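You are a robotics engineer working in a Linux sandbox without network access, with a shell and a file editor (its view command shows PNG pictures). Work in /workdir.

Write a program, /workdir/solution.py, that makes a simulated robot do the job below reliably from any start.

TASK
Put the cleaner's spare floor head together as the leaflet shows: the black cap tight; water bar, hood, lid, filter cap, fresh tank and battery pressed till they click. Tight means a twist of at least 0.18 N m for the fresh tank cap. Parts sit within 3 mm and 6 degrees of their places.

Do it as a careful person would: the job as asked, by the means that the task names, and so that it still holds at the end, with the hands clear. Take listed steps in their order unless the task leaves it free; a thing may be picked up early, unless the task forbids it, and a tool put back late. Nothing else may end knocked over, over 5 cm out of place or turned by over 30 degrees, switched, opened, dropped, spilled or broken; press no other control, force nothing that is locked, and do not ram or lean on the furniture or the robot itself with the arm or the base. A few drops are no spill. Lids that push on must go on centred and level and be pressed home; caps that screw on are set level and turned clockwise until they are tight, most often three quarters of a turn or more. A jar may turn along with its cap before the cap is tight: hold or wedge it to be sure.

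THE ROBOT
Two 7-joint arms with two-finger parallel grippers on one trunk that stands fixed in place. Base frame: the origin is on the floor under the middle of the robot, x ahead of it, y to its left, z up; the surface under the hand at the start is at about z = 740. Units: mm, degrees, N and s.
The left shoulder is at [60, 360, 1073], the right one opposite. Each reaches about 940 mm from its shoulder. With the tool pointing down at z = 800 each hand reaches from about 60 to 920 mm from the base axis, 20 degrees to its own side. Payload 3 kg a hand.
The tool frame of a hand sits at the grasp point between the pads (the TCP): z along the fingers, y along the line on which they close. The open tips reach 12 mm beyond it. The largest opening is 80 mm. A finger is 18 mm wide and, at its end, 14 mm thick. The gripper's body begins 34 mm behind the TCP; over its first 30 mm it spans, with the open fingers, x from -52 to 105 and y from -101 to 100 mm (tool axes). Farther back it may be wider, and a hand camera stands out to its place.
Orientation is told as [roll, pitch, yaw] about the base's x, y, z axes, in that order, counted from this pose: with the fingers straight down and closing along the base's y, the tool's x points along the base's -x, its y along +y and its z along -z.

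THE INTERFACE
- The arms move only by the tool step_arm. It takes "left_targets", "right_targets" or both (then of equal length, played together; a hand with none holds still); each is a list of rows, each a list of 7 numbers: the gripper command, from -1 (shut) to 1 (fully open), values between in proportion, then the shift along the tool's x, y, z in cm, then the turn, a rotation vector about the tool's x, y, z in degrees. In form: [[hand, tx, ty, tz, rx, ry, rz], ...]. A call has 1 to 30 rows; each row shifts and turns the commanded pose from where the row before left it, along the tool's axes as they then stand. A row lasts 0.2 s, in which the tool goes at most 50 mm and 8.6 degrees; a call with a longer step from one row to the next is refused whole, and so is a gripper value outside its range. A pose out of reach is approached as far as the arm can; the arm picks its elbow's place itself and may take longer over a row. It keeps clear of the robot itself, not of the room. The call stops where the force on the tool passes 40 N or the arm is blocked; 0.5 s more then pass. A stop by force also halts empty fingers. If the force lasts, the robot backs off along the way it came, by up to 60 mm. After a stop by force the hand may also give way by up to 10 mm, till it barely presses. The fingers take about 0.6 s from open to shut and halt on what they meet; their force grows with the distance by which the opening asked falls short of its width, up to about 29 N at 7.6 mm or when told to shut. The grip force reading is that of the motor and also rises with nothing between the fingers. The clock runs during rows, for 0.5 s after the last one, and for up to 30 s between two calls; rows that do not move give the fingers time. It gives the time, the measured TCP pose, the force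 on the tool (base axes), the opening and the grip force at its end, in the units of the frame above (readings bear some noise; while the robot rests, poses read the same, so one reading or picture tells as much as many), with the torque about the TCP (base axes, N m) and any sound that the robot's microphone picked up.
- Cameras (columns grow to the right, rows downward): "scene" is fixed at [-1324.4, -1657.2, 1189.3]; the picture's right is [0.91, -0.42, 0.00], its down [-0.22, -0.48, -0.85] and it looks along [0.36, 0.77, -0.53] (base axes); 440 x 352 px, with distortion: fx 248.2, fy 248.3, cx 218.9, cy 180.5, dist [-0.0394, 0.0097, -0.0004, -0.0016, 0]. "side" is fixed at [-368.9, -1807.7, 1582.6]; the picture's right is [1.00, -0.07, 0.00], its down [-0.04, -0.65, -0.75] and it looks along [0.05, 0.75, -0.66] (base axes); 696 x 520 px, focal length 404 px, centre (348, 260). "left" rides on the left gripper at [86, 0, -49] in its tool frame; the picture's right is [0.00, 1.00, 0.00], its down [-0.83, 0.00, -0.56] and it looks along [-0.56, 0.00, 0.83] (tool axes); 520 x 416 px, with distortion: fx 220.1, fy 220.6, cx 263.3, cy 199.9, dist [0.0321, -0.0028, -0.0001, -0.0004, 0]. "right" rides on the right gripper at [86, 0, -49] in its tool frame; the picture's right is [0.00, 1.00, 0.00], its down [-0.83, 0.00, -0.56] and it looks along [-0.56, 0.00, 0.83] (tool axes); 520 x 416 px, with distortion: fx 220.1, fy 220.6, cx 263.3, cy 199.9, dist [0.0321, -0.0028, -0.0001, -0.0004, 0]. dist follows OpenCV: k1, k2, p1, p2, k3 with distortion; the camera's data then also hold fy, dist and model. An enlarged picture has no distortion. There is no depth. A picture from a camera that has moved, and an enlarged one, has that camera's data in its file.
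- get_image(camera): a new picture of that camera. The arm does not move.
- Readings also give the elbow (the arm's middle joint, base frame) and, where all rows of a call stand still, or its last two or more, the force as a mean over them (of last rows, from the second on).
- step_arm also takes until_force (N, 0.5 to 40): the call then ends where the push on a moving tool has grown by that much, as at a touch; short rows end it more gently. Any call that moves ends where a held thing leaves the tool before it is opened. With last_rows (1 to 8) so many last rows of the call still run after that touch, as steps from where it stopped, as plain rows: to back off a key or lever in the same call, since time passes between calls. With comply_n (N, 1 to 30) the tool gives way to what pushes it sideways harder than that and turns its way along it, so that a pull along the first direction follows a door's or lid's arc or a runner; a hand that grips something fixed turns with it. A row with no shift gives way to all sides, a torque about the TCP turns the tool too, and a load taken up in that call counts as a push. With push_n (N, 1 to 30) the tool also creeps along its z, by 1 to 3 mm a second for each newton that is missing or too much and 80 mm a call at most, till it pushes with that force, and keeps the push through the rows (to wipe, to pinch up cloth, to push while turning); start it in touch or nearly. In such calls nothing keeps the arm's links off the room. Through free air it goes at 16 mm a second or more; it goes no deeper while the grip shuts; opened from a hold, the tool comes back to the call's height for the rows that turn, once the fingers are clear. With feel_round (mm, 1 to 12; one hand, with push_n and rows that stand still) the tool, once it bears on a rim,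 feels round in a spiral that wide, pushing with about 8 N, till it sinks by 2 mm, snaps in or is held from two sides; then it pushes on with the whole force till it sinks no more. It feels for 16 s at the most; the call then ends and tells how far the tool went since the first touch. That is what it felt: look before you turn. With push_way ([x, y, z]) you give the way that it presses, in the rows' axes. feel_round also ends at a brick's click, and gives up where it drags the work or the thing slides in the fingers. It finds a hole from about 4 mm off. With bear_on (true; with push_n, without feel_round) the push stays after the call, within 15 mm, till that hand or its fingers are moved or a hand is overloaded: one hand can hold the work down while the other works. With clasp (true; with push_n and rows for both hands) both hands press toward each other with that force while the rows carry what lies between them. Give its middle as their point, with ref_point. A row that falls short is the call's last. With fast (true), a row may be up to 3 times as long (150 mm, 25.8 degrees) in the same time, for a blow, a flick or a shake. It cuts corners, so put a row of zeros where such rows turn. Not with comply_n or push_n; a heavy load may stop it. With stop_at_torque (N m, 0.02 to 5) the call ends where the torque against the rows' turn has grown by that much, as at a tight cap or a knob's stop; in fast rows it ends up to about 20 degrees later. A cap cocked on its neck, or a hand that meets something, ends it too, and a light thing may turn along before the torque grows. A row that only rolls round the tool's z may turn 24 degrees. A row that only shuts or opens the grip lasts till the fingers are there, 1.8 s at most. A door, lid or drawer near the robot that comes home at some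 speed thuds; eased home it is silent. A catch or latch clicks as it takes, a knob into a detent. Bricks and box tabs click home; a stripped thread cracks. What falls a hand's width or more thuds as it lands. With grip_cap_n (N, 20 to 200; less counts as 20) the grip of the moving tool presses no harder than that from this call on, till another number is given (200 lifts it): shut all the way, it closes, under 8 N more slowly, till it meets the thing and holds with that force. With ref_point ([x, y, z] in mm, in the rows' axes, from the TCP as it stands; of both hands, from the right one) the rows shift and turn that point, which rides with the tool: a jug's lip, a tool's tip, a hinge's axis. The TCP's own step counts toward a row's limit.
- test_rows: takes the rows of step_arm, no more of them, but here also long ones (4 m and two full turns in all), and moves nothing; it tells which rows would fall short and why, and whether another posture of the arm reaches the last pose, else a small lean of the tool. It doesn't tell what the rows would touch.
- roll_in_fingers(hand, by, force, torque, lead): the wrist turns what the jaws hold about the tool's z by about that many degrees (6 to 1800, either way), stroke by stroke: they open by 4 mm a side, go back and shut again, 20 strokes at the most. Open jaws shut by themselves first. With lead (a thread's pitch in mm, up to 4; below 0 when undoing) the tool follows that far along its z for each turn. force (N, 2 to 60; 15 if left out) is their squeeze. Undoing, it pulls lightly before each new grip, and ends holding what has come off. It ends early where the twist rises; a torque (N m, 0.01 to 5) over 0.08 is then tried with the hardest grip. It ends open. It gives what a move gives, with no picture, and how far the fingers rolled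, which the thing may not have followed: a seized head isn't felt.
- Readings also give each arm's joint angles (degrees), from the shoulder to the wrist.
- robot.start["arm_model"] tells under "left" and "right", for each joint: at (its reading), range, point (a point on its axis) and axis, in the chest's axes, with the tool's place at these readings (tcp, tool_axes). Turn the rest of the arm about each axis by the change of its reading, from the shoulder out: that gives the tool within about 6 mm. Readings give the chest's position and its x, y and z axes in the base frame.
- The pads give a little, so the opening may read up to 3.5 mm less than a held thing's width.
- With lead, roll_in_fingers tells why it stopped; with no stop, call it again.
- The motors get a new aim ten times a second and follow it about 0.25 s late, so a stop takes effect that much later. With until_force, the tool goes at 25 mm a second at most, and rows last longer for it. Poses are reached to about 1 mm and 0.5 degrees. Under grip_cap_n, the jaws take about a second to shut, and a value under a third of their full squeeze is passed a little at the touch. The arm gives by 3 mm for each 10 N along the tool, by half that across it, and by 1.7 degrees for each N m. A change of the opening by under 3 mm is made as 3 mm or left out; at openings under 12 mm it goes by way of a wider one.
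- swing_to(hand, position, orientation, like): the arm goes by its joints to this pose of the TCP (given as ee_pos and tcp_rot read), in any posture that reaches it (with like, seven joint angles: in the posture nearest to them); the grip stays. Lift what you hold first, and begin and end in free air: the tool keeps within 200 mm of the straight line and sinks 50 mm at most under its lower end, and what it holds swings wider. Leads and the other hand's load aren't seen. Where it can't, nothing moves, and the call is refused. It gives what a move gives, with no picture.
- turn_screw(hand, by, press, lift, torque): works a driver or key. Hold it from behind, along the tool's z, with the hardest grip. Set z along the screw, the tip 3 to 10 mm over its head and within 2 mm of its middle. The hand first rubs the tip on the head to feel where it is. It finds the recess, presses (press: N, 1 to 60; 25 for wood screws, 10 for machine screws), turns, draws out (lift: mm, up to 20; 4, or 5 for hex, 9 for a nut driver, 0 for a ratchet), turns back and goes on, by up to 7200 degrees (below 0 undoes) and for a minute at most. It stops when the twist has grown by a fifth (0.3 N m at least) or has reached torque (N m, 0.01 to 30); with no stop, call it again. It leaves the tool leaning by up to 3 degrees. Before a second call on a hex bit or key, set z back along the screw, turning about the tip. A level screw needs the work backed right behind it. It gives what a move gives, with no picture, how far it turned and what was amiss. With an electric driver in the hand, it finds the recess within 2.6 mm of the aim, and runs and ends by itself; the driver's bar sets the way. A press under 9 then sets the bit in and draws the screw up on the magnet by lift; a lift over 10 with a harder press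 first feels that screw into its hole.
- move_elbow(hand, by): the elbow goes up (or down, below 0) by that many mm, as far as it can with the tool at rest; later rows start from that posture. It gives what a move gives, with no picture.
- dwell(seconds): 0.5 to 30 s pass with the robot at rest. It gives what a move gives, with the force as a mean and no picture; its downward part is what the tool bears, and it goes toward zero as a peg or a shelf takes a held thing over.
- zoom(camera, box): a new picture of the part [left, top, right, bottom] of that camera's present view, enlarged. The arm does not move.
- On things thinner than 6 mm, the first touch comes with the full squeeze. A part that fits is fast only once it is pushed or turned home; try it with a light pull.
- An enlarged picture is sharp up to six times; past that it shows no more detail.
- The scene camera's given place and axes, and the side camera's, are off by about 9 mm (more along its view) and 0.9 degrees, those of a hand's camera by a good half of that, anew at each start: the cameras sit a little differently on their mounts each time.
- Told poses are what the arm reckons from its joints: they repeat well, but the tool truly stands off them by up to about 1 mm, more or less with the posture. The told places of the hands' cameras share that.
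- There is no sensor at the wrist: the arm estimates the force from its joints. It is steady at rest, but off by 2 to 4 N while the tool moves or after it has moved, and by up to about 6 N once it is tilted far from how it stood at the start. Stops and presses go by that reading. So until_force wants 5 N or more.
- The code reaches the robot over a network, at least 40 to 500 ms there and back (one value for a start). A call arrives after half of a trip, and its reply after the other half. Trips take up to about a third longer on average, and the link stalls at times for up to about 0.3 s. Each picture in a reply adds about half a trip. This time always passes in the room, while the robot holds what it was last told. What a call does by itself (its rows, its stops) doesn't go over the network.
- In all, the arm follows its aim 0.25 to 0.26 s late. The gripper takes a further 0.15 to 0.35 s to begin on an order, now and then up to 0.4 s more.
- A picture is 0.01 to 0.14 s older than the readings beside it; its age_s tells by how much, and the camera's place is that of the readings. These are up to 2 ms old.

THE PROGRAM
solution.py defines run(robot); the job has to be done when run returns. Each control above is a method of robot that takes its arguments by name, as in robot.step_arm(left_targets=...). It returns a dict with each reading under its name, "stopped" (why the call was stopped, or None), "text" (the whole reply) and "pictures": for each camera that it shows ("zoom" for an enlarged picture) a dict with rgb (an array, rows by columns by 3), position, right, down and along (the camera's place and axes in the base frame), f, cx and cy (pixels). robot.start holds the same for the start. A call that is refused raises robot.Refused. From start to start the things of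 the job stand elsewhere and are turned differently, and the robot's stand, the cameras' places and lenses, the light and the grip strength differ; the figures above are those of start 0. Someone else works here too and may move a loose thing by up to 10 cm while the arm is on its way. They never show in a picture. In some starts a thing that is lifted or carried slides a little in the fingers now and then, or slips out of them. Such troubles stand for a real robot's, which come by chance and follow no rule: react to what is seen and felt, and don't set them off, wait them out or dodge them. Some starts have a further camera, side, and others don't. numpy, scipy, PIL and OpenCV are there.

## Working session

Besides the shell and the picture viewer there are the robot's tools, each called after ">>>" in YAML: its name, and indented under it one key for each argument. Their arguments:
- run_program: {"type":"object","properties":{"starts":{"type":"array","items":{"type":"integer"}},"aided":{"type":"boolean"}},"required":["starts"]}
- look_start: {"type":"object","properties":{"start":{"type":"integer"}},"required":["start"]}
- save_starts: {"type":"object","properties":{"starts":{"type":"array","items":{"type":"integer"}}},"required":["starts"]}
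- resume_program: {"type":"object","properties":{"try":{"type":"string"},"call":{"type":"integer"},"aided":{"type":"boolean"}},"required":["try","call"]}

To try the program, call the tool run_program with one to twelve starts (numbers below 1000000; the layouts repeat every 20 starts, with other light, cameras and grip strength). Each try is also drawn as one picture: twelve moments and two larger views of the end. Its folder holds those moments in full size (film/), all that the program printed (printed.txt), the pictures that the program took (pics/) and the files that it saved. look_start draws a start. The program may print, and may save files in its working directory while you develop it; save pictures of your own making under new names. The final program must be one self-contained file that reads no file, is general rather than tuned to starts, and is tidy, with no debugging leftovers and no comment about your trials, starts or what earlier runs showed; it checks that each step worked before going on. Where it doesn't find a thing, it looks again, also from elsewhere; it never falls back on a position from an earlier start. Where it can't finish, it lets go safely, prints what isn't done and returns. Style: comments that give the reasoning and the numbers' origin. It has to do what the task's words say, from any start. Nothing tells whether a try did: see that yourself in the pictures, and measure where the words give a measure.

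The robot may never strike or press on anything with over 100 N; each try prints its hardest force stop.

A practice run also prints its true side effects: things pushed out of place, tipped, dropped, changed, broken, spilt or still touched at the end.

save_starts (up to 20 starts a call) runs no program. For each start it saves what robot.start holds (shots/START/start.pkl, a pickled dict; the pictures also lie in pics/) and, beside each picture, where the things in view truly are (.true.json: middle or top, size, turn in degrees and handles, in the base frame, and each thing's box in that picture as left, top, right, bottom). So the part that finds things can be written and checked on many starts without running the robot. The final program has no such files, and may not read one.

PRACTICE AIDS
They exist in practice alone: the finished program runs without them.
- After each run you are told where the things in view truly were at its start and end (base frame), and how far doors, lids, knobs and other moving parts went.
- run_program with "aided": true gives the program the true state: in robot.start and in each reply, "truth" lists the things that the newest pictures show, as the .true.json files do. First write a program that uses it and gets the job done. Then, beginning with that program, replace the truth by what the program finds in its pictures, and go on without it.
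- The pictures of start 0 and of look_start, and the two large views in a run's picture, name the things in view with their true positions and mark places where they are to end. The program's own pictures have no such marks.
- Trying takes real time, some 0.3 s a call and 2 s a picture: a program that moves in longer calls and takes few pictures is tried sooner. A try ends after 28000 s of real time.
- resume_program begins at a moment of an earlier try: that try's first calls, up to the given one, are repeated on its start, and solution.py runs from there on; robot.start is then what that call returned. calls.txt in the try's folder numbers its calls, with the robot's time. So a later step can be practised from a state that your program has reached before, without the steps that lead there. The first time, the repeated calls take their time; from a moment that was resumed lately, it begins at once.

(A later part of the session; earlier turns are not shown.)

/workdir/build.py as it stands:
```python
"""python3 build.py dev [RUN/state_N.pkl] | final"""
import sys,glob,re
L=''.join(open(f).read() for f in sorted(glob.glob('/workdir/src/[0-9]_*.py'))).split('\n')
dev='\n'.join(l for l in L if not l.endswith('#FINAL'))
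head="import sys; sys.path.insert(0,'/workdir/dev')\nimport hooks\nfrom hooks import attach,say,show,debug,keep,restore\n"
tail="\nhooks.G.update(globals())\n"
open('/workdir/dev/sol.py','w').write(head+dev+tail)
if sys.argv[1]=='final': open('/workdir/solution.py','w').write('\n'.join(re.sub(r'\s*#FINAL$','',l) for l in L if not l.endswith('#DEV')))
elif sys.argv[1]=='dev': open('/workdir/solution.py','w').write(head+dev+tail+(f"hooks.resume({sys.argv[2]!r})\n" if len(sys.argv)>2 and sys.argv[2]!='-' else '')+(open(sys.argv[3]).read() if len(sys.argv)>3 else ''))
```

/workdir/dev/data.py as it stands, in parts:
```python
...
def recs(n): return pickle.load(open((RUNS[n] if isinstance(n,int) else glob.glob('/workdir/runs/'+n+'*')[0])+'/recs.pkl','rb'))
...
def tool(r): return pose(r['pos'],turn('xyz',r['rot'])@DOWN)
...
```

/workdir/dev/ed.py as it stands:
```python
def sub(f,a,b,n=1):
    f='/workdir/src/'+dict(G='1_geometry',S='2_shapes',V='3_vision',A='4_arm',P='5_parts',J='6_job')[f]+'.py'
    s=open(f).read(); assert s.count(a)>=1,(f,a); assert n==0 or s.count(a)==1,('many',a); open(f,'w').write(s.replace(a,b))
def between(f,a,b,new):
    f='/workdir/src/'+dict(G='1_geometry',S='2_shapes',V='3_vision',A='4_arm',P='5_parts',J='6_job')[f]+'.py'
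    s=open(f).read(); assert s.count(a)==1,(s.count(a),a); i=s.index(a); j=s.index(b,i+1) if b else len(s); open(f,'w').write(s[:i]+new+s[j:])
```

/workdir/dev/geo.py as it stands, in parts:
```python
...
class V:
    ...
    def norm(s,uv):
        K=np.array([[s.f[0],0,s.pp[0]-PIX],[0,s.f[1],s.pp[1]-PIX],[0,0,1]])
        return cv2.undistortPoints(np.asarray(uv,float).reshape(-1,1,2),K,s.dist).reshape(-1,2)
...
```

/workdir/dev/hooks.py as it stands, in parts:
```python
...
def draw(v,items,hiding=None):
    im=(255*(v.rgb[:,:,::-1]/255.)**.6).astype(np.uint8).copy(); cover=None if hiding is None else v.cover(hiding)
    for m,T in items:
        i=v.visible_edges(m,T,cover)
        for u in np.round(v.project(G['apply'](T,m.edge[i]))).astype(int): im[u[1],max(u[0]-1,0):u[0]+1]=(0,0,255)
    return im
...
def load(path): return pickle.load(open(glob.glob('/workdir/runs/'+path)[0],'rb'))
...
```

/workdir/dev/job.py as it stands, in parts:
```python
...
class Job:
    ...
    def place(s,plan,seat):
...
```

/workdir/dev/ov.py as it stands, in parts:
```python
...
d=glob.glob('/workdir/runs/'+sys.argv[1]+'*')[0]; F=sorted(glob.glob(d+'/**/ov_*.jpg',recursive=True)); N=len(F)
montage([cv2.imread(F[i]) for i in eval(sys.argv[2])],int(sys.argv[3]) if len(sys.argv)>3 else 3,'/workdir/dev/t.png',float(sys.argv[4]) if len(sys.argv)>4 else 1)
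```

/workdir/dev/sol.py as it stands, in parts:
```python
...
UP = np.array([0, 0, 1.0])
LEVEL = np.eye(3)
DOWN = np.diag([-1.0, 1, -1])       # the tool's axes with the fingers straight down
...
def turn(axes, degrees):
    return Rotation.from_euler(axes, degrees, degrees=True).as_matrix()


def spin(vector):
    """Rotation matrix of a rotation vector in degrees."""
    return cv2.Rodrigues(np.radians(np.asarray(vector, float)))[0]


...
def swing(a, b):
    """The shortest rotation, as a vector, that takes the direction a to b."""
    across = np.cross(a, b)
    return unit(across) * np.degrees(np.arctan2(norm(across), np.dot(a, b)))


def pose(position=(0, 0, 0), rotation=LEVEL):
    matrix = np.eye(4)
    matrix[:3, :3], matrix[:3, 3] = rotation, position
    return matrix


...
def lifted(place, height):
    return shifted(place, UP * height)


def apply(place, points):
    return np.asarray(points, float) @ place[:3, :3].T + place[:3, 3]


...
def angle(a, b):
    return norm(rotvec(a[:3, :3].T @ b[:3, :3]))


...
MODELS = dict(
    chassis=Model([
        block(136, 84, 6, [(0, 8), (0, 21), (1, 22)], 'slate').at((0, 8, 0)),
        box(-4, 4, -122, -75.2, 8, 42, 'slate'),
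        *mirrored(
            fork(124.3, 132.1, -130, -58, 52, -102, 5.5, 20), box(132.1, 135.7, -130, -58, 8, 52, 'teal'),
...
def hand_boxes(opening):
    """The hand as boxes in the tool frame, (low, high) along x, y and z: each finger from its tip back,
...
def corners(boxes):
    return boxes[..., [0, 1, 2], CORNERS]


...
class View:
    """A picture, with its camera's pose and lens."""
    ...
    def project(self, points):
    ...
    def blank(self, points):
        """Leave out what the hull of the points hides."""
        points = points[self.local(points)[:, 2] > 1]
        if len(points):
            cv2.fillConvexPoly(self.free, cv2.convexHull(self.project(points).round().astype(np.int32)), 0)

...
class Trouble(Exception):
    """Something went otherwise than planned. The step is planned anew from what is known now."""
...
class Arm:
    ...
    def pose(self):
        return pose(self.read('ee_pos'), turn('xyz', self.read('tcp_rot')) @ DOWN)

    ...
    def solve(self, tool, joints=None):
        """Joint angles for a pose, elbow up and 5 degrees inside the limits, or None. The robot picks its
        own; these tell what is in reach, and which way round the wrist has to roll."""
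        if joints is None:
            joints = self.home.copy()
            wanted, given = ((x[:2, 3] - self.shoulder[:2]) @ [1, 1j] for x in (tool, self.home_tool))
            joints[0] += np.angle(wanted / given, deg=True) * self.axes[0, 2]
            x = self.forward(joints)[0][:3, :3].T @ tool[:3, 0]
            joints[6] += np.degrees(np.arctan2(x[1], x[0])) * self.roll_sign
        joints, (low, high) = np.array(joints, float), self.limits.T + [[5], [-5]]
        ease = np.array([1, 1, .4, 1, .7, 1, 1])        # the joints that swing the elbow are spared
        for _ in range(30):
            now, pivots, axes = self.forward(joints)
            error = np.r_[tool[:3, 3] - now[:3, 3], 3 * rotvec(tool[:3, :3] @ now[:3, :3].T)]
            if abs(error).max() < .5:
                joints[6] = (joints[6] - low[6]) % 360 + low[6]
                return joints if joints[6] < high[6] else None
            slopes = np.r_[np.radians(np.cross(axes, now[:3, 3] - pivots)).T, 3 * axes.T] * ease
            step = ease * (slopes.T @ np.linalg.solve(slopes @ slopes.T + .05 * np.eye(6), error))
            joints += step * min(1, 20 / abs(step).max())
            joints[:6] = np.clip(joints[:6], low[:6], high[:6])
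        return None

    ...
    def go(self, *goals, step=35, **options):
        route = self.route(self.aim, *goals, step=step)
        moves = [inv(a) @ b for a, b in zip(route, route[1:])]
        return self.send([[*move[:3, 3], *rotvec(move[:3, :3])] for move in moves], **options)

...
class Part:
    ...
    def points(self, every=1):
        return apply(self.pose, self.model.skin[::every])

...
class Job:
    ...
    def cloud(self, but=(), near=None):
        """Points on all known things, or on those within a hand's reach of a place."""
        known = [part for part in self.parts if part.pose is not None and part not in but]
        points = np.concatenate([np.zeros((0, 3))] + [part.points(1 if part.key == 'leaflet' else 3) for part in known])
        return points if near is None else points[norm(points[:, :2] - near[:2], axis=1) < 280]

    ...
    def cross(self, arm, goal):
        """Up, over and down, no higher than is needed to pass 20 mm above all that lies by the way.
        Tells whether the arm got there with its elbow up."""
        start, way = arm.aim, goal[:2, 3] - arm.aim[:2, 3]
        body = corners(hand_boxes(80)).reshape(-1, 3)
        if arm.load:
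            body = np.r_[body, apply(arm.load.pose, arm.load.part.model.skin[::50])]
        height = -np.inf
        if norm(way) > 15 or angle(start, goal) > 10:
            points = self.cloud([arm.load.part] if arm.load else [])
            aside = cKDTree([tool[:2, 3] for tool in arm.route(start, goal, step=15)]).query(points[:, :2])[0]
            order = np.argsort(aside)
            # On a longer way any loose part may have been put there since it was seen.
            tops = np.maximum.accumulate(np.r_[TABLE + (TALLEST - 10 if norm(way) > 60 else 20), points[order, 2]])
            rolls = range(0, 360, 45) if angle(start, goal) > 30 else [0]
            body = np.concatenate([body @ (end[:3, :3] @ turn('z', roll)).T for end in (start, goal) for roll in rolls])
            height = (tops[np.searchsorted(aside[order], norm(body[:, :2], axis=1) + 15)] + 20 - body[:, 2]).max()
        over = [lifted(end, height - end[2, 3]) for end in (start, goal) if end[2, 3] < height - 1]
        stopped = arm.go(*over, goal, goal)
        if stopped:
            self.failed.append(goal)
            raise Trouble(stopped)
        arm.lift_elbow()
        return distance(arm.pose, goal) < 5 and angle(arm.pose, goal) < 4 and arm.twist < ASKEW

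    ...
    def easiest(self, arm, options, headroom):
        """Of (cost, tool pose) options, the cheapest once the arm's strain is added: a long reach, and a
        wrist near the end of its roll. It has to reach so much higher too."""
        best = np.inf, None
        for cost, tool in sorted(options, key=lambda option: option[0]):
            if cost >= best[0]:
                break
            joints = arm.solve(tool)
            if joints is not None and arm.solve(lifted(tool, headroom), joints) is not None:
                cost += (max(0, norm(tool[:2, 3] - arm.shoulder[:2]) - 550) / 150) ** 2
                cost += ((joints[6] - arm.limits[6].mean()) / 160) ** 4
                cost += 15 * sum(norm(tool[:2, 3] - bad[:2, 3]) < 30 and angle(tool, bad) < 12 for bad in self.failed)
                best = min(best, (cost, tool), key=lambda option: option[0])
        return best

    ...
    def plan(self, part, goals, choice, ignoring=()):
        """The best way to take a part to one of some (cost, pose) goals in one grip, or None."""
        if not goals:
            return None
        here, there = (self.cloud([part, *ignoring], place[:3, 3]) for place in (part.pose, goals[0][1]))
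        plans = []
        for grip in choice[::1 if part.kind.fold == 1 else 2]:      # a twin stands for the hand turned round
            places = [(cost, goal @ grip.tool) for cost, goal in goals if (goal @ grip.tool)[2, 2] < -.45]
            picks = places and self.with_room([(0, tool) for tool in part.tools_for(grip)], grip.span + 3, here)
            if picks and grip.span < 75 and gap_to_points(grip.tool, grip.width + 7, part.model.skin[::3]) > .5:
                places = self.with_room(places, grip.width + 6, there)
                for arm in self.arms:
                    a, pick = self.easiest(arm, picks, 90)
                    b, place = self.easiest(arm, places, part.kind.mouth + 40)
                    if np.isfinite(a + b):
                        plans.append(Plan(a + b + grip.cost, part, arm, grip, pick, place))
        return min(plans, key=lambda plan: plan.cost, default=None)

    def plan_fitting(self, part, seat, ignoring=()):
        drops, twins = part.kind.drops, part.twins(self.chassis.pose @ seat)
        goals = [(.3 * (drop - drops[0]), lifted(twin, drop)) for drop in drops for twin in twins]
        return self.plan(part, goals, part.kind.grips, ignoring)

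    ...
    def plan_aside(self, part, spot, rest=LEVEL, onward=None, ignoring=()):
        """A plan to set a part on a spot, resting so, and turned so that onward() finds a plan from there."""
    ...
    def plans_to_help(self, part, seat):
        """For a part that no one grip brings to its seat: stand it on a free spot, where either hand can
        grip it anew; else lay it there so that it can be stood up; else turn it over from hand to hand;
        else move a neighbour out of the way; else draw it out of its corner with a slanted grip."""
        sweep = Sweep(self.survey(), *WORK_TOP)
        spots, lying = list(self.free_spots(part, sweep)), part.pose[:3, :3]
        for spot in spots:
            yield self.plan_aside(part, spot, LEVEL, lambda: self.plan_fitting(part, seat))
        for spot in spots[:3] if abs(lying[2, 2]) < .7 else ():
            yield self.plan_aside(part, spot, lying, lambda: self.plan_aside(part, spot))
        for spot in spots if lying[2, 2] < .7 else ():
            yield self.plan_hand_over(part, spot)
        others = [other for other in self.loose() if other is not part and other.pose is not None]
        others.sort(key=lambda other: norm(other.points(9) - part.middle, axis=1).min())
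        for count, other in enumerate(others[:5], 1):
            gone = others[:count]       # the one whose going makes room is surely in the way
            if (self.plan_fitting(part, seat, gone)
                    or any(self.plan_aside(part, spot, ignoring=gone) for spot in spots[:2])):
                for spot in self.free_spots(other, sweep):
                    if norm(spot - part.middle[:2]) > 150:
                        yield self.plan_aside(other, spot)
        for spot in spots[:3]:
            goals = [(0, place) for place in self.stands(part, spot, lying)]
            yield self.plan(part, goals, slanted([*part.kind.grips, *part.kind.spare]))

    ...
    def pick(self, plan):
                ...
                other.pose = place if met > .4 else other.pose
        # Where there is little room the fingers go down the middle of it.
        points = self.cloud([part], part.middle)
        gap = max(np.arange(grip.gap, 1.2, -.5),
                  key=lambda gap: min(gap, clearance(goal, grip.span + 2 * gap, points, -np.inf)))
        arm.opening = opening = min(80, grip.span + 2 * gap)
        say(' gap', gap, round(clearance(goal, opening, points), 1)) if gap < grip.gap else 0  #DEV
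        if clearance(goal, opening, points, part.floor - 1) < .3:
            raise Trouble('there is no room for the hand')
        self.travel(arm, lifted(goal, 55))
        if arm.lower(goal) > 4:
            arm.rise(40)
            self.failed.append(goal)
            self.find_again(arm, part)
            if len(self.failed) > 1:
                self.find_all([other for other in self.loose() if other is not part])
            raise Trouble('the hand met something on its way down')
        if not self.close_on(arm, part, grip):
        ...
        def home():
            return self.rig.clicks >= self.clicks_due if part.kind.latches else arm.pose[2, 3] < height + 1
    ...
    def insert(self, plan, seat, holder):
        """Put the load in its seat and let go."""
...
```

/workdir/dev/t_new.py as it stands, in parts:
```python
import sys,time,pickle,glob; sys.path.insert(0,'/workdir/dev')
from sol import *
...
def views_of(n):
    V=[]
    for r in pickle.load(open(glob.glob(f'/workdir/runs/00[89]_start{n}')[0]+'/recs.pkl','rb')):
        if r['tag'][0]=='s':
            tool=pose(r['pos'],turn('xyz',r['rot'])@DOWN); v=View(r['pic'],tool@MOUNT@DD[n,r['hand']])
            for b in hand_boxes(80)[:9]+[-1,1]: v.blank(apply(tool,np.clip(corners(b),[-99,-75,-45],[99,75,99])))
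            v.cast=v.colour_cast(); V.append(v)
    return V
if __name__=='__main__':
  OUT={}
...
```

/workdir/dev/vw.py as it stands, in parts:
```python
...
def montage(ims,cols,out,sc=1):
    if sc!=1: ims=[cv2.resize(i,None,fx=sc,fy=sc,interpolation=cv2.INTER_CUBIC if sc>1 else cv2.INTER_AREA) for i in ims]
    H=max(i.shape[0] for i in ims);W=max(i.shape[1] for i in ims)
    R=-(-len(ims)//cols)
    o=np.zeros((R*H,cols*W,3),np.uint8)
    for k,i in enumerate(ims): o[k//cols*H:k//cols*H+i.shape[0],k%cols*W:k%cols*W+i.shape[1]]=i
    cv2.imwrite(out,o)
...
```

```bash
cd /workdir && cat > dev/e.py <<'EOF'
from ed import *
sub('G','''def apply(place, points):''','''def upright(tool):
    """A tool's pose, turned the shortest way to point straight down."""
    return pose(tool[:3, 3], spin(swing(tool[:3, 2], -UP)) @ tool[:3, :3])


def leans(tool):
    """Whether a tool is more than 35 degrees off pointing down."""
    return tool[2, 2] > -.82


def apply(place, points):''')
between('A','''        """Joint angles for a pose, elbow up''','''            joints = self.home.copy()''','''        """Joint angles for a pose, elbow up and 5 degrees inside the limits, or None. The robot picks its
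        own; these tell what is in reach, and which way round the wrist has to roll. They are sought from
        the given ones, or else by way of the upright hand, as the arm travels."""
        fresh = joints is None
        if fresh and leans(tool):
            joints = self.solve(upright(tool))
            return None if joints is None else self.solve(tool, joints)
        if fresh:
''')
sub('A','''                joints[6] = (joints[6] - low[6]) % 360 + low[6]
                return joints if joints[6] < high[6] else None
''','''                joints[6] -= 360 * ((joints[6] - low[6]) // 360) * fresh
                return joints if low[6] <= joints[6] < high[6] else None
''')
sub('J','''        height = -np.inf
        if norm(way) > 15''','''        height, ends = -np.inf, [start, goal]
        if (leans(start) or leans(goal)) and (norm(way) > 100 or angle(start, goal) > 30):
            ends[1:1] = map(upright, (start, goal))     # a leaning hand taken round would swing the elbow down
        if norm(way) > 15''')
sub('J','''            body = np.concatenate([body @ (end[:3, :3] @ turn('z', roll)).T for end in (start, goal) for roll in rolls])
''','''            body = np.concatenate([body @ (end[:3, :3] @ turn('z', roll)).T for end in ends for roll in rolls])
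''')
sub('J','''        over = [lifted(end, height - end[2, 3]) for end in (start, goal) if end[2, 3] < height - 1]
        stopped = arm.go(*over, goal, goal)
''','''        over = [lifted(end, max(height - end[2, 3], 0)) for end in ends]
        stopped = arm.go(*[b for a, b in zip([start] + over, over) if not np.allclose(a, b, atol=.01)], goal, goal)
''')
sub('J','''        return points if near is None else points[norm(points[:, :2] - near[:2], axis=1) < 280]''','''        return points if near is None else points[norm(points[:, :2] - near[:2], axis=1) < 320]''')
sub('J','''        here, there = (self.cloud([part, *ignoring], place[:3, 3]) for place in (part.pose, goals[0][1]))
''','''        here, there = (self.cloud([part, *ignoring], apply(at, part.model.middle)) for at in (part.pose, goals[0][1]))
''')
sub('J','''            raise Trouble('there is no room for the hand')
''','''            self.failed.append(goal)
            raise Trouble('there is no room for the hand')
''')
sub('J','''        """Of (cost, tool pose) options, the cheapest once the arm's strain is added: a long reach, and a
        wrist near the end of its roll. It has to reach so much higher too."""''','''        """Of (cost, tool pose) options, the cheapest once the arm's strain is added: a long reach, a wrist
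        near the end of its roll, and a twisted arm. It has to reach so much higher too."""''')
sub('J','''                cost += ((joints[6] - arm.limits[6].mean()) / 160) ** 4
''','''                cost += ((joints[6] - arm.limits[6].mean()) / 160) ** 4 + (joints[4] / 55) ** 4 + (joints[2] / 20) ** 4
''')
between('J','''        for spot in spots:
            yield self.plan_aside(part, spot, LEVEL''','''        for spot in spots if lying[2, 2] < .7 else ():''','''        plans = [(0, self.plan_aside(part, spot, LEVEL, lambda: self.plan_fitting(part, seat))) for spot in spots]
        if abs(lying[2, 2]) < .7:       # one more move weighs as much as an awkward reach
            plans += [(7, self.plan_aside(part, spot, lying, lambda: self.plan_aside(part, spot))) for spot in spots]
        yield min(plans, key=lambda pair: pair[0] + pair[1].cost if pair[1] else np.inf, default=(0, None))[1]
''')
EOF
(cd dev && python3 e.py); python3 build.py dev - && timeout 570 python3 dev/t_lie.py
```

```text
034_start64 [ 713.8 -182.   767.2 -113.8  -24.2 -114.4]
  27s fresh right 18.0 [ 749. -175.  773.] [ 0. -0. -1.] [ 12  52   4  84  -5  44 -96] -> [ 591. -256.  777.] [ 0.  0. -1.] [  7  30   4 128  -5  22 -99] 
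  63s fresh right 18.0 [ 626. -207.  772.] [-0.6 -0.3 -0.7] [15 61  3 68 -7 96 -4] -> [ 588. -267.  831.] [-0.6  0.4 -0.7] [  -6   41   10   97   17   82 -155] 
  0s fresh right 3.5 [ 596. -245.  806.] [-0. -0. -1.] [  7  26   4 127  -4  27 -45] -> [497. 185. 827.] [ 0.  0. -1.] [48 44  5 91 -5 45 57] 
034_start71 [ 590.6 -151.6  771.7   70.5  -68.6   70.2]
  53s fresh right 21.8 [ 616. -236.  777.] [-0.   0.5 -0.9] [  -3   35   11  119   47   33 -127] -> [ 735. -162.  830.] [-0.4  0.7 -0.5] [-6 69 17 56 36 89 53] 
  0s fresh right 4.0 [ 752. -146.  806.] [ 0. -0. -1.] [ 14  51   4  82  -5  48 -10] -> [354. 184. 827.] [-0. -0. -1.] [ 57  32   5 112  -4  36 -29] 
036_start90 [ 744.8 -169.6  766.2  -67.7  -71.   -67.3]
  29s fresh right 19.0 [718. -89. 771.] [ 0. -0. -1.] [ 22  52   0  84  -1  44 -69] -> [ 571. -235.  777.] [-0. -0. -1.] [ 14  28   0 130  -1  22 -18] 
  72s fresh right 17.9 [ 575. -233.  772.] [-0.6 -0.4 -0.7] [ 21  50  -4  89  -8  85 -11] -> [ 543. -297.  831.] [-0.6  0.4 -0.7] [  -5   34    4  109   19   79 -160] 
  0s fresh right 3.4 [ 551. -275.  806.] [-0. -0. -1.] [ 10  21   0 137   0  22 -50] -> [473. 193. 826.] [ 0.  0. -1.] [53 42  0 94 -1 44 47] 
037_start80 [ 665.3 -162.7  770.5    9.2  -89.5    9.5]
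  51s fresh right 18.7 [ 590. -202.  777.] [-0. -0. -1.] [  11   31    5  125   -6   24 -171] -> [ 654. -241.  777.] [-0.  0. -1.] [  6  37   5 113  -5  30 -27] 
  37s fresh right 19.0 [ 657. -238.  772.] [-0.5 -0.5 -0.7] [ 17  62   0  65 -17  94 -19] -> [ 633. -306.  831.] [-0.6  0.4 -0.7] [  -9   48   10   83   13   89 -155] 
  0s fresh right 4.5 [ 641. -284.  806.] [-0. -0. -1.] [  2  31   5 119  -5  30 -49] -> [570. 193. 826.] [-0.  0. -1.] [44 54  5 72 -5 54 56] 
040_start95 [ 695.5 -182.   766.1 -119.7  -12.  -122.6]
  22s fresh right 17.6 [ 731. -183.  773.] [-0.  0. -1.] [ 12  49   4  90  -4  41 -84] -> [ 582. -220.  778.] [ 0. -0. -1.] [ 11  30   3 128  -6  21 -52] 
  69s fresh right 18.2 [ 641. -207.  774.] [-0.7  0.2 -0.7] [ 2 59 10 73 11 88 24] -> [ 591. -120.  831.] [-0.6  0.4 -0.7] [   6   44   11   92   23   79 -146] 
  0s fresh left 3.9 [599. -98. 806.] [-0. -0. -1.] [ 35  48   7  87  -7  45 -76] -> [513. 260. 826.] [-0.  0. -1.] [   4   14    7  144   -5   22 -165] 
040_start97 [ 577.3 -167.6  770.1  -16.5  -89.   -15.9]
  47s fresh left 17.7 [ 492. -160.  776.] [ 0. -0. -1.] [  46   46    4   95   -5   38 -147] -> [522. 567. 777.] [-0.  0. -1.] [-29  26   4 134  -7  19 -10] 
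  65s fresh left 17.2 [526. 568. 772.] [-0.7 -0.1 -0.7] [-23  47   2  94 -10  83  -6] -> [510. 530. 831.] [-0.4 -0.6 -0.7] [ -37   33    9  111   18   77 -158] 
  0s fresh left 2.7 [488. 538. 806.] [ 0. -0. -1.] [-28  18   5 144  -4  19 -50] -> [484. 236. 827.] [ 0.  0. -1.] [  11   12    5  148   -3   20 -167] 
```

```bash
cd /workdir && sed -n 1,186p src/2_shapes.py; grep -h -B1 -A1 " flips" runs/039*/moves.txt runs/040*/moves.txt | grep -v "^   #\|^--" | cut -c1-170 | sed 's/np.float64//g' | grep -A1 flips | grep -v "^--" | head -90
```

```text
# ------------------------------------------------------------------------------------------------ shapes

class Solid:
    """A skin stretched over a stack of closed rings. Its colours are those of the first end, each band
    and the last end; the colour 'mark' is a print, which gives edges but no surface."""

    def __init__(self, rings, colour, closed=(True, True)):
        self.rings, self.closed = np.array(rings, float), closed
        self.colours = colour if isinstance(colour, list) else [colour] * (len(rings) + 1)

    def at(self, position=(0, 0, 0), rotation=LEVEL):
        rings = self.rings @ rotation.T + position
        return Solid(rings if np.linalg.det(rotation) > 0 else rings[:, ::-1], self.colours, self.closed)

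    def normals(self):
        """Outward normals: of the first end, of each band's facets, and of the last end."""
        rings, onward = self.rings, np.roll(self.rings, -1, 1)
        bands = unit(np.cross(onward[:-1] - rings[1:], onward[1:] - rings[:-1]))
        first, last = (unit(np.cross(rings[k], onward[k]).sum(0)) for k in (0, -1))
        return -first, bands, last

    def edges(self):
        """Each edge's two ends, the normals of the two faces that meet in it, and its colour."""
        rings, (first, bands, last) = self.rings, self.normals()
        # An open end stands on a level surface or lies in one.
        ends = [np.broadcast_to(n if closed else UP, bands[:1].shape) for n, closed in zip((first, last), self.closed)]
        faces = np.concatenate([ends[0], bands, ends[1]])
        pairs = ((rings, rings[:-1]), (np.roll(rings, -1, 1), rings[1:]),
                 (faces[:-1], np.roll(bands, 1, 1)), (faces[1:], bands))
        colours = np.repeat(self.colours[1:] + self.colours[1:-1], rings.shape[1])
        return [np.concatenate(pair).reshape(-1, 3) for pair in pairs] + [colours]

    def patches(self, step):
        """Points about a step apart over each band and closed end, with their normals and colours."""
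        rings, onward, (first, bands, last) = self.rings, np.roll(self.rings, -1, 1), self.normals()
        sides = norm(onward - rings, axis=2)
        for k, normals in enumerate(bands):
            counts = (sides[k:k + 2].max(0) / step).astype(int) + 1
            facet = np.repeat(np.arange(len(counts)), counts)
            along = np.concatenate([(np.arange(n) + .5) / n for n in counts])[:, None]
            low, high = (rings[i, facet] * (1 - along) + onward[i, facet] * along for i in (k, k + 1))
            rows = int(norm(rings[k + 1] - rings[k], axis=1).max() / step) + 1
            points = np.concatenate([low + (high - low) * (i + .5) / rows for i in range(rows)])
            yield points, np.tile(normals[facet], (rows, 1)), np.full(len(points), self.colours[k + 1])
        for k, normal in ((0, first), (-1, last)):
            if self.closed[k]:
                longest = unit((onward[k] - rings[k])[sides[k].argmax()])
                basis = np.array([longest, np.cross(normal, longest)])
                flat = (rings[k] - rings[k, 0]) @ basis.T
                counts = (np.ptp(flat, axis=0) / step).astype(int) + 1
                cell, inside = np.ptp(flat, axis=0) / counts, np.zeros(counts[::-1], np.uint8)
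                cv2.fillPoly(inside, [np.round(((flat - flat.min(0)) / cell - .5) * 16).astype(np.int32)], 1, shift=4)
                points = rings[k, 0] + (flat.min(0) + (np.argwhere(inside)[:, ::-1] + .5) * cell) @ basis
                yield points, np.tile(normal, (len(points), 1)), np.full(len(points), self.colours[k])


OPEN = (False, False)


def lathe(profile, colour, closed=(True, True)):
    """A body of revolution about z, from (radius, height) pairs."""
    around = np.arange(32) * np.pi / 16
    return Solid([np.c_[r * np.cos(around), r * np.sin(around), np.full(32, z)] for r, z in profile], colour, closed)


def block(half_x, half_y, radius, profile, colour, closed=(True, True)):
    """A block with rounded corners, from (inset, height) pairs."""
    rings, around = [], np.linspace(0, np.pi / 2, 6)
    for inset, z in profile:
        r = max(radius - inset, .2)
        corner = np.c_[half_x - inset - r + r * np.cos(around), half_y - inset - r + r * np.sin(around)]
        outline = np.vstack([corner, corner[::-1] * [-1, 1], -corner, corner[::-1] * [1, -1]])
        rings.append(np.c_[outline, np.full(24, z)])
    return Solid(rings, colour, closed)


def prism(section, x0, x1, colour):
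    return Solid([[(x, y, z) for y, z in section] for x in (x0, x1)], colour)


def box(x0, x1, y0, y1, z0, z1, colour):
    return prism([(y0, z0), (y1, z0), (y1, z1), (y0, z1)], x0, x1, colour)


def axled(half_profile, colours):
    """A body of revolution about x that is alike at both ends."""
    profile = [(r, -x) for r, x in half_profile[::-1]] + half_profile
    return lathe(profile, colours[:0:-1] + colours).at(rotation=np.array([[0, 0, 1.0], [1, 0, 0], [0, 1, 0]]))


def fork(x0, x1, y0, y1, top, y, half, floor):
    """A wall of the chassis with a flared slot for an axle."""
    return prism([(y0, 8), (y1, 8), (y1, top), (y + half + 3, top), (y + half, top - 5), (y + half, floor),
                  (y - half, floor), (y - half, top - 5), (y - half - 3, top), (y0, top)], x0, x1, 'slate')


def bay(half_x, half_y, radius, top, wall, colour):
    """A flared rim on the chassis' deck."""
    profile = [(0, 22), (0, top), (.4 * wall, top), (wall, top - wall), (wall, 22)]
    return block(half_x, half_y, radius, profile, colour, OPEN)


def mirrored(*solids):
    return [*solids, *(solid.at(rotation=np.diag([-1.0, 1, 1])) for solid in solids)]


class Model:
    """A thing's solids as points: one each mm along the edges, and one each step over the skin."""

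    def __init__(self, solids, step=1.2):
        self.solids, self.step = solids, step
        starts, ends, lefts, rights, colours = map(np.concatenate, zip(*(solid.edges() for solid in solids)))
        lengths = norm(ends - starts, axis=1)
        run = np.cumsum(lengths)
        stations = np.arange(.5, run[-1])
        i = np.searchsorted(run, stations)
        self.tangent = unit(ends - starts)[i]
        self.edge = ends[i] - self.tangent * (run[i] - stations)[:, None]
        self.left, self.right, self.edge_colour = lefts[i], rights[i], colours[i]
        self.sharp = (self.left * self.right).sum(1) < .9       # gentler folds show only as an outline
        self.printed = self.edge_colour == 'mark'
        self.group = abs(self.tangent).argmax(1) + 3 * self.printed
        patches = [patch for solid in solids if solid.colours[0] != 'mark' for patch in solid.patches(step)]
        self.skin, self.normal, self.colour = map(np.concatenate, zip(*patches))
        self.low, self.high = self.skin.min(0), self.skin.max(0)
        self.middle, self.size = (self.low + self.high) / 2, self.high - self.low
        main = solids[0].colours[-1]
        self.bold = main if main in ('orange', 'red', 'green', 'blue', 'yellow') else None


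# Dimensions as measured on the things. A part's origin is the middle of its underside (of a wheel or a
# roller: of its axle), with z up as it is fitted. The chassis' origin lies on the table under its middle;
# its x points to the bay marked DIRTY and its y to the rear.
MODELS = dict(
    chassis=Model([
        block(136, 84, 6, [(0, 8), (0, 21), (1, 22)], 'slate').at((0, 8, 0)),
        box(-4, 4, -122, -75.2, 8, 42, 'slate'),
        *mirrored(
            fork(124.3, 132.1, -130, -58, 52, -102, 5.5, 20), box(132.1, 135.7, -130, -58, 8, 52, 'teal'),
            fork(4, 11.8, -122, -75.2, 42, -102, 5.5, 20),
            bay(52.8, 6.8, 3, 32, 2, 'slate').at((68, -67, 0)),
            lathe([(8, 22), (8, 34), (5.7, 34), (4.2, 32.5), (4.2, 22)], 'blue', OPEN).at((100, -38, 0)),
            *(solid.at((92, 0, 0)) for solid in mirrored(
                fork(9.1, 17, 91.2, 130, 32, 116, 4.5, 18.5), box(17, 19.9, 91.2, 130, 8, 32, 'slate')))),
        bay(31.7, 51.7, 5.2, 40, 3, 'teal').at((92, 32, 0)),
        bay(29.7, 51.7, 5.2, 40, 3, 'teal').at((-92, 32, 0)),
        bay(25.5, 33.5, 5.1, 36, 3, 'teal').at((0, 14, 0)),
        block(25, 15, 8, [(0, 22), (0, 31.5), (3, 34.5)], 'slate').at((0, 72, 0)),
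        lathe([(16, 34.5), (16, 76), (12.9, 76), (11.9, 75), (11.9, 34.5)], 'steel', OPEN).at((0, 72, 0))], 1.5),
    leaflet=Model([box(-212, 212, 0, 1, 0, 300, 'paper').at((0, 0, 3), turn('x', -30)),
                   box(-212, 212, 2, 190, 0, 2, 'paper')], 3),
    wheel=Model([axled([(22.2, 6.6), (20.7, 8.1), (15.1, 8.1), (15.1, 8.2), (4, 8.2), (4, 14), (3, 15)],
                       ['tyre'] * 3 + ['hub'] * 2 + ['steel'] * 3)]),
    roller=Model([axled([(23, 50), (21, 52), (21, 53), (5, 53), (5, 62)],
                        ['fleece'] * 2 + ['teal'] * 2 + ['steel'] * 2)]),
    comb=Model([box(-50, 50, -4, 4, 0, 28, 'orange'),
                *(box(x - 1.1, x + 1.1, -4, 4, 20, 28, 'mark') for x in np.linspace(-45.7, 45.7, 18))]),
    bar=Model([block(115, 7.1, 2.9, [(0, 10.7), (0, 23.2), (.8, 24)], 'blue'),
               *mirrored(lathe([(3.8, 0), (3.8, 10.7)], 'blue').at((100, 0, 0))),
               *(lathe([(1.4, 24), (1.4, 24.1)], 'mark').at((x, 0, 0)) for x in range(-90, 91, 20))]),
    hood=Model([prism([(-40, 0), (39.5, 0), (39.5, 16.3), (30, 19.7), (15, 21.9), (0, 22.7), (-15, 21.9),
                       (-30, 19.7), (-40, 16.3)], -139.5, 139.5, 'teal'),
                block(22, 10, 4, [(0, 22.7), (0, 36), (2, 38)], 'grey'),
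                box(-136.5, 136.5, -36.3, -27.1, 19.4, 20.4, 'white'),
                box(-136.5, 136.5, -41.3, -40, 1, 14.3, 'white')]),
    dirty=Model([block(28, 48, 4.4, [(0, 0), (0, 78), (1.8, 78), (1.8, 4)], 'smoke'),
                 block(28.2, 48.2, 4.4, [(0, 67.6), (0, 73.9)], 'smoke', OPEN)]),
    basket=Model([block(24.3, 44.2, 4, [(0, 0), (0, 23.5), (3, 23.5), (3, 3.8)], 'yellow'),
                  lathe([(4.9, 3.8), (4.9, 64), (2.9, 66)], 'yellow')]),
    float=Model([lathe([(5.6, 0), (16, 0), (16, 23), (15, 24), (7.6, 24), (5.6, 22), (5.6, 0)], 'red', OPEN)]),
    lid=Model([block(25.8, 45, 3, [(0, 0), (0, 6)], 'lid'), block(28, 48, 5, [(0, 6), (0, 13.8), (.9, 14.7)], 'lid'),
               lathe([(20.9, 14.7), (20.9, 25.3), (19.6, 27), (19.2, 27), (17.9, 25.7), (17.9, 14.7)], 'lid', OPEN)]),
    foam=Model([lathe([(17.3, 0), (17.3, 20.8), (16.1, 22)], 'green')]),
    nipped_foam=Model([lathe([(17.3, 0), (17.3, 20.8), (16.1, 22)], 'green').at(rotation=np.diag([1, .88, 1]))]),
    filter_cap=Model([lathe([(21.5, 24), (21.5, 0), (24.85, 0), (24.85, 26), (23.85, 27)], 'white'),
                      *(lathe([(r + 1.6, 27), (r + 1.6, 27.1), (r, 27.1), (r, 27)], 'mark', OPEN)
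                        for r in (4.2, 9.2, 14.2, 19.2))]),
    fresh=Model([block(25.7, 47.6, 7, [(0, 0), (0, 23.7)], 'base'),
                 block(25.7, 47.6, 7, [(0, 23.7), (0, 66.9), (3.1, 70)], 'milk', (False, True)),
                 lathe([(16.8, 70), (16.8, 87.2), (14.1, 87.2), (14.1, 70.1)], 'milk', OPEN).at((0, -23, 0))]),
    sieve=Model([lathe([(13.5, 0), (13.5, 15), (16.55, 15), (16.55, 23), (12.8, 23), (11.8, 22), (11.8, 2)],
                       ['blue', 'mesh'] + ['blue'] * 6)]),
    cap=Model([lathe([(17.2, 22), (17.2, 0), (21, 0), (21, 25.5), (20.5, 26)], 'black')]),
    battery=Model([block(22.1, 30.1, 4.5, [(0, 0), (0, 40)], 'base'),
                   block(22.1, 30.1, 4.5, [(0, 40), (0, 46.1), (1.9, 48)], 'grey', (False, True)),
                   *(box(-9.9, 9.9, y - 2.8, y + 2.8, 48, 48.3, 'teal') for y in (-19, 19))]))
 flips 0.82 0.54 [(1, (0.58), (0.2)), (1, (0.59), (0.21))]
 seen [ 0.5 -0.6  1.9 -1.1  2.   0.1] 0.82 0.54 [0.39 0.47]
 flips 0.79 0.71 [(-1, (0.6), (0.22)), (-1, (0.6), (0.22))]
 seen [ 0.9  1.3 -1.   0.3 -0.4  0.2] 0.79 0.71 [0.54 0.75]
 flips 0.49 0.54 [(1, (0.28), (0.31)), (1, (0.28), (0.32))]
 seen [ 0.3 -0.9  0.9 -1.4  0.2 -0.4] 0.49 0.54 [0.84 0.88]
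 flips 0.6 0.61 [(-1, (0.31), (0.3)), (-1, (0.31), (0.29))]
 seen [ 0.4 -0.1 -0.4 -0.  -0.3 -0.4] 0.6 0.61 [0.9  0.87]
 flips 0.57 0.34 []
 seen [ 1.9 -0.9  1.1 -0.4 -0.1  0.5] 0.57 0.34 [0.42 0.56]
 flips 0.81 0.46 []
 seen [-0.9  0.8  2.5  0.2 -2.4 -0.4] 0.81 0.46 [0.68 0.43]
 flips 0.86 0.69 []
 seen [ 0.1 -0.1 -0.1 -0.1  0.2 -0.1] 0.86 0.69 [0.55 0.63]
 flips 0.22 0.16 []
 seen [ 0.7 -0.6  0.4 -0.   1.3  0.7] 0.22 0.16 [0.43 0.52]
 flips 0.22 0.13 []
 seen [ 0.9  2.3  0.  -0.1 -0.2 -0.1] 0.22 0.13 [0.29 0.25]
 flips 0.6 0.63 [(-1, (0.36), (0.22)), (-1, (0.32), (0.23)), (1, (0.46), (0.35))]
 seen [ 0.6  1.4  0.7 -0.2  0.8  0.2] 0.6 0.63 [0.82 0.83]
 flips 0.59 0.62 [(-1, (0.32), (0.2)), (-1, (0.35), (0.23)), (1, (0.46), (0.36))]
 seen [-0.   1.6  0.6  1.   0.1 -0.2] 0.59 0.62 [0.81 0.85]
 flips 0.56 0.58 []
 seen [ 1.8 -1.  -0.7 -1.1 -1.6 -0.1] 0.56 0.58 [0.8  0.86]
 flips 0.75 0.85 []
 seen [ 0.5  0.2 -0.3  0.6 -0.6 -0.5] 0.75 0.85 [0.95 0.94]
 flips 0.69 0.7 [(-1, (0.36), (0.33))]
 seen [ 0.  -0.2  0.5  0.6  0.3  0.3] 0.69 0.7 [0.83 0.8 ]
 flips 0.78 0.87 []
 seen [-0.6 -0.5 -0.8 -0.6 -0.2  0.2] 0.78 0.87 [0.92 0.92]
 flips 0.61 0.62 [(-1, (0.34), (0.21)), (-1, (0.25), (0.17)), (1, (0.45), (0.35))]
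 seen [ 0.6  0.1 -0.4  0.1  0.7 -0. ] 0.61 0.62 [0.81 0.81]
 flips 0.46 0.42 []
 seen [-0.4 -1.7  1.  -2.5  0.7  0.2] 0.46 0.42 [0.75 0.63]
 flips 0.78 0.82 [(0, (0.46), (0.31)), (0, (0.45), (0.3)), (0, (0.7), (0.71))]
 seen [-0.8 -0.2  1.3  0.1 -0.8 -0.3] 0.78 0.82 [0.84 0.78]
 flips 0.66 0.64 [(0, (0.3), (0.18)), (0, (0.31), (0.18)), (0, (0.63), (0.59))]
 seen [ 0.5 -0.2  0.5  0.1 -1.5 -0.1] 0.66 0.64 [0.79 0.75]
 flips 0.65 0.63 [(0, (0.31), (0.18)), (0, (0.31), (0.18)), (0, (0.62), (0.59))]
 seen [-0.1 -0.4 -0.1 -0.1 -0.  -0.1] 0.65 0.63 [0.79 0.76]
 flips 0.65 0.63 [(0, (0.3), (0.18)), (0, (0.31), (0.18)), (0, (0.62), (0.58))]
 seen [0.3 0.2 0.6 0.1 0.1 0. ] 0.65 0.63 [0.78 0.74]
 flips 0.65 0.62 [(0, (0.29), (0.17)), (0, (0.3), (0.18)), (0, (0.61), (0.57))]
 seen [-0.2  0.2 -0.6 -0.1 -0.1  0. ] 0.65 0.62 [0.77 0.7 ]
 flips 0.65 0.63 [(0, (0.3), (0.18)), (0, (0.31), (0.18)), (0, (0.62), (0.59))]
 seen [-0.  -0.3  0.3  0.1  0.1  0. ] 0.65 0.63 [0.79 0.76]
 flips 0.66 0.64 [(0, (0.3), (0.18)), (0, (0.31), (0.18)), (0, (0.62), (0.59))]
 seen [ 0.1 -0.1  0.2 -0.  -0.1 -0. ] 0.66 0.64 [0.8  0.75]
 flips 0.65 0.64 [(0, (0.31), (0.18)), (0, (0.31), (0.18)), (0, (0.62), (0.6))]
 seen [-0.2  0.2 -0.1  0.1  0.1 -0. ] 0.65 0.64 [0.8  0.79]
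 flips 0.66 0.64 [(0, (0.3), (0.18)), (0, (0.31), (0.18)), (0, (0.62), (0.59))]
 seen [ 0.2  0.  -0.   0.1  0.   0.2] 0.66 0.64 [0.79 0.75]
 flips 0.65 0.64 [(0, (0.3), (0.17)), (0, (0.31), (0.18)), (0, (0.62), (0.6))]
 seen [-0.2 -0.2 -0.2 -0.1  0.  -0.2] 0.65 0.64 [0.8  0.78]
 flips 0.65 0.62 [(0, (0.3), (0.18)), (0, (0.31), (0.18)), (0, (0.62), (0.59))]
 seen [ 0.1 -0.  -0.1  0.  -0.   0. ] 0.65 0.62 [0.79 0.76]
 flips 0.65 0.64 [(0, (0.31), (0.18)), (0, (0.31), (0.18)), (0, (0.62), (0.59))]
 seen [-0.   0.5 -0.1 -0.  -0.  -0.1] 0.65 0.64 [0.79 0.77]
 flips 0.45 0.49 [(0, (0.64), (0.71))]
TROUBLE comb it lies the other way round
 flips 0.64 0.71 [(0, (0.47), (0.51))]
 seen [ 0.1 -0.2 -0.1 -0.6 -0.  -0. ] 0.64 0.71 [0.93 0.91]
 flips 0.62 0.63 [(-1, (0.36), (0.23)), (-1, (0.33), (0.22)), (1, (0.47), (0.36))]
 seen [ 1.9  0.5 -0.1 -0.4 -0.1  0.2] 0.62 0.63 [0.82 0.82]
 flips 0.68 0.72 [(-1, (0.3), (0.29))]
 seen [-0.3  0.5  0.3 -0.4 -0.3  0. ] 0.68 0.72 [0.87 0.86]
 flips 0.46 0.19 [(-1, (0.47), (0.21))]
 seen [ 0.6 -1.2 -0.1 -0.2 -0.5 -0.3] 0.46 0.19 [0.28 0.27]
 flips 0.46 0.24 [(-1, (0.44), (0.25))]
 seen [ 0.6 -0.8  0.2  0.  -0.4  0.3] 0.46 0.24 [0.29 0.22]
 flips 0.82 0.46 [(-1, (0.66), (0.36))]
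 seen [-0.3 -0.1  0.9 -0.2 -0.6 -0.1] 0.82 0.46 [0.43 0.53]
 flips 0.77 0.85 []
 seen [ 0.3 -1.1 -0.2 -1.4 -0.1 -0. ] 0.77 0.85 [0.84 0.9 ]
 flips 0.56 0.58 [(-1, (0.39), (0.25)), (-1, (0.34), (0.24)), (1, (0.46), (0.35))]
 seen [-0.   0.9  0.8 -0.3  0.5 -0.2] 0.56 0.58 [0.81 0.83]
 flips 0.78 0.89 []
 seen [ 0.8  1.1 -0.1  0.3 -0.4  0.5] 0.78 0.89 [0.94 0.95]
 flips 0.63 0.63 [(0, (0.41), (0.29)), (0, (0.42), (0.29)), (0, (0.53), (0.51))]
 seen [ 0.5  0.9  0.5 -0.3 -0.2 -0.2] 0.63 0.63 [0.74 0.81]
 flips 0.8 0.86 [(0, (0.39), (0.24)), (0, (0.39), (0.25)), (0, (0.75), (0.77))]
 seen [ 1.7  0.4 -0.6  0.1 -0.8 -0.3] 0.8 0.86 [0.86 0.89]
 flips 0.8 0.86 [(0, (0.38), (0.24)), (0, (0.37), (0.24)), (0, (0.76), (0.78))]
 seen [ 1.1 -0.2 -0.5 -0.2 -0.3  0.1] 0.8 0.86 [0.86 0.88]
 flips 0.81 0.87 [(0, (0.39), (0.25)), (0, (0.4), (0.26)), (0, (0.76), (0.79))]
 seen [ 0.7  0.1 -0.   0.1 -0.1 -0.4] 0.81 0.87 [0.87 0.89]
 flips 0.66 0.68 [(0, (0.43), (0.33)), (0, (0.43), (0.33)), (0, (0.52), (0.52))]
 seen [ 0.1 -0.  -0.3 -0.3 -0.4  0.2] 0.66 0.68 [0.86 0.83]
 flips 0.65 0.67 [(0, (0.43), (0.32)), (0, (0.43), (0.32)), (0, (0.52), (0.52))]
 seen [-3.2  0.  -1.3 -0.1  0.   0.5] 0.65 0.67 [0.86 0.84]
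```

```bash
cd /workdir && cat > dev/t_flip.py <<'EOF'
import sys; sys.path.insert(0,'/workdir/dev')
from t_new import *
def picks(run,keys):
    for d in sorted(glob.glob('/workdir/runs/'+run+'*')):
        try: L=pickle.load(open(d+'/recs.pkl','rb'))
        except OSError: continue
        for r in L:
            for tag,vp,cast,items in r.get('fits',[]):
                if tag.startswith('pick ') and tag[5:] in keys:
                    v=View(r['pic'],vp,cast); tool=pose(r['pos'],turn('xyz',r['rot'])@DOWN)
                    for b in hand_boxes(r['w'])[:9]+[-1,1]: v.blank(apply(tool,np.clip(corners(b),[-99,-75,-45],[99,75,99])))
                    yield d.split('/')[-1],r['call'],tag[5:],v,items[0][1]
if __name__=='__main__':
    out=list(picks('039',['cap','sieve','filter_cap','lid','battery']))+list(picks('040_start96',['cap']))[:5]
    from vw import montage
    ims=[]
    for d,c,k,v,T in out:
        im=hooks.draw(v,[]); u=v.project(apply(T,MODELS[k].middle)).astype(int); u=np.clip(u,130,v.size-130); im=im[u[1]-130:u[1]+130,u[0]-130:u[0]+130].copy()
        cv2.putText(im,f'{d[2:3]}{d[-2:]} {c} {k} {T[2,2]:.0f}',(3,14),0,.5,(0,255,255),1); ims.append(im)
    montage(ims,7,'/workdir/dev/t.png',1); print(len(ims))
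EOF
python3 dev/t_flip.py
```

```text
19
```

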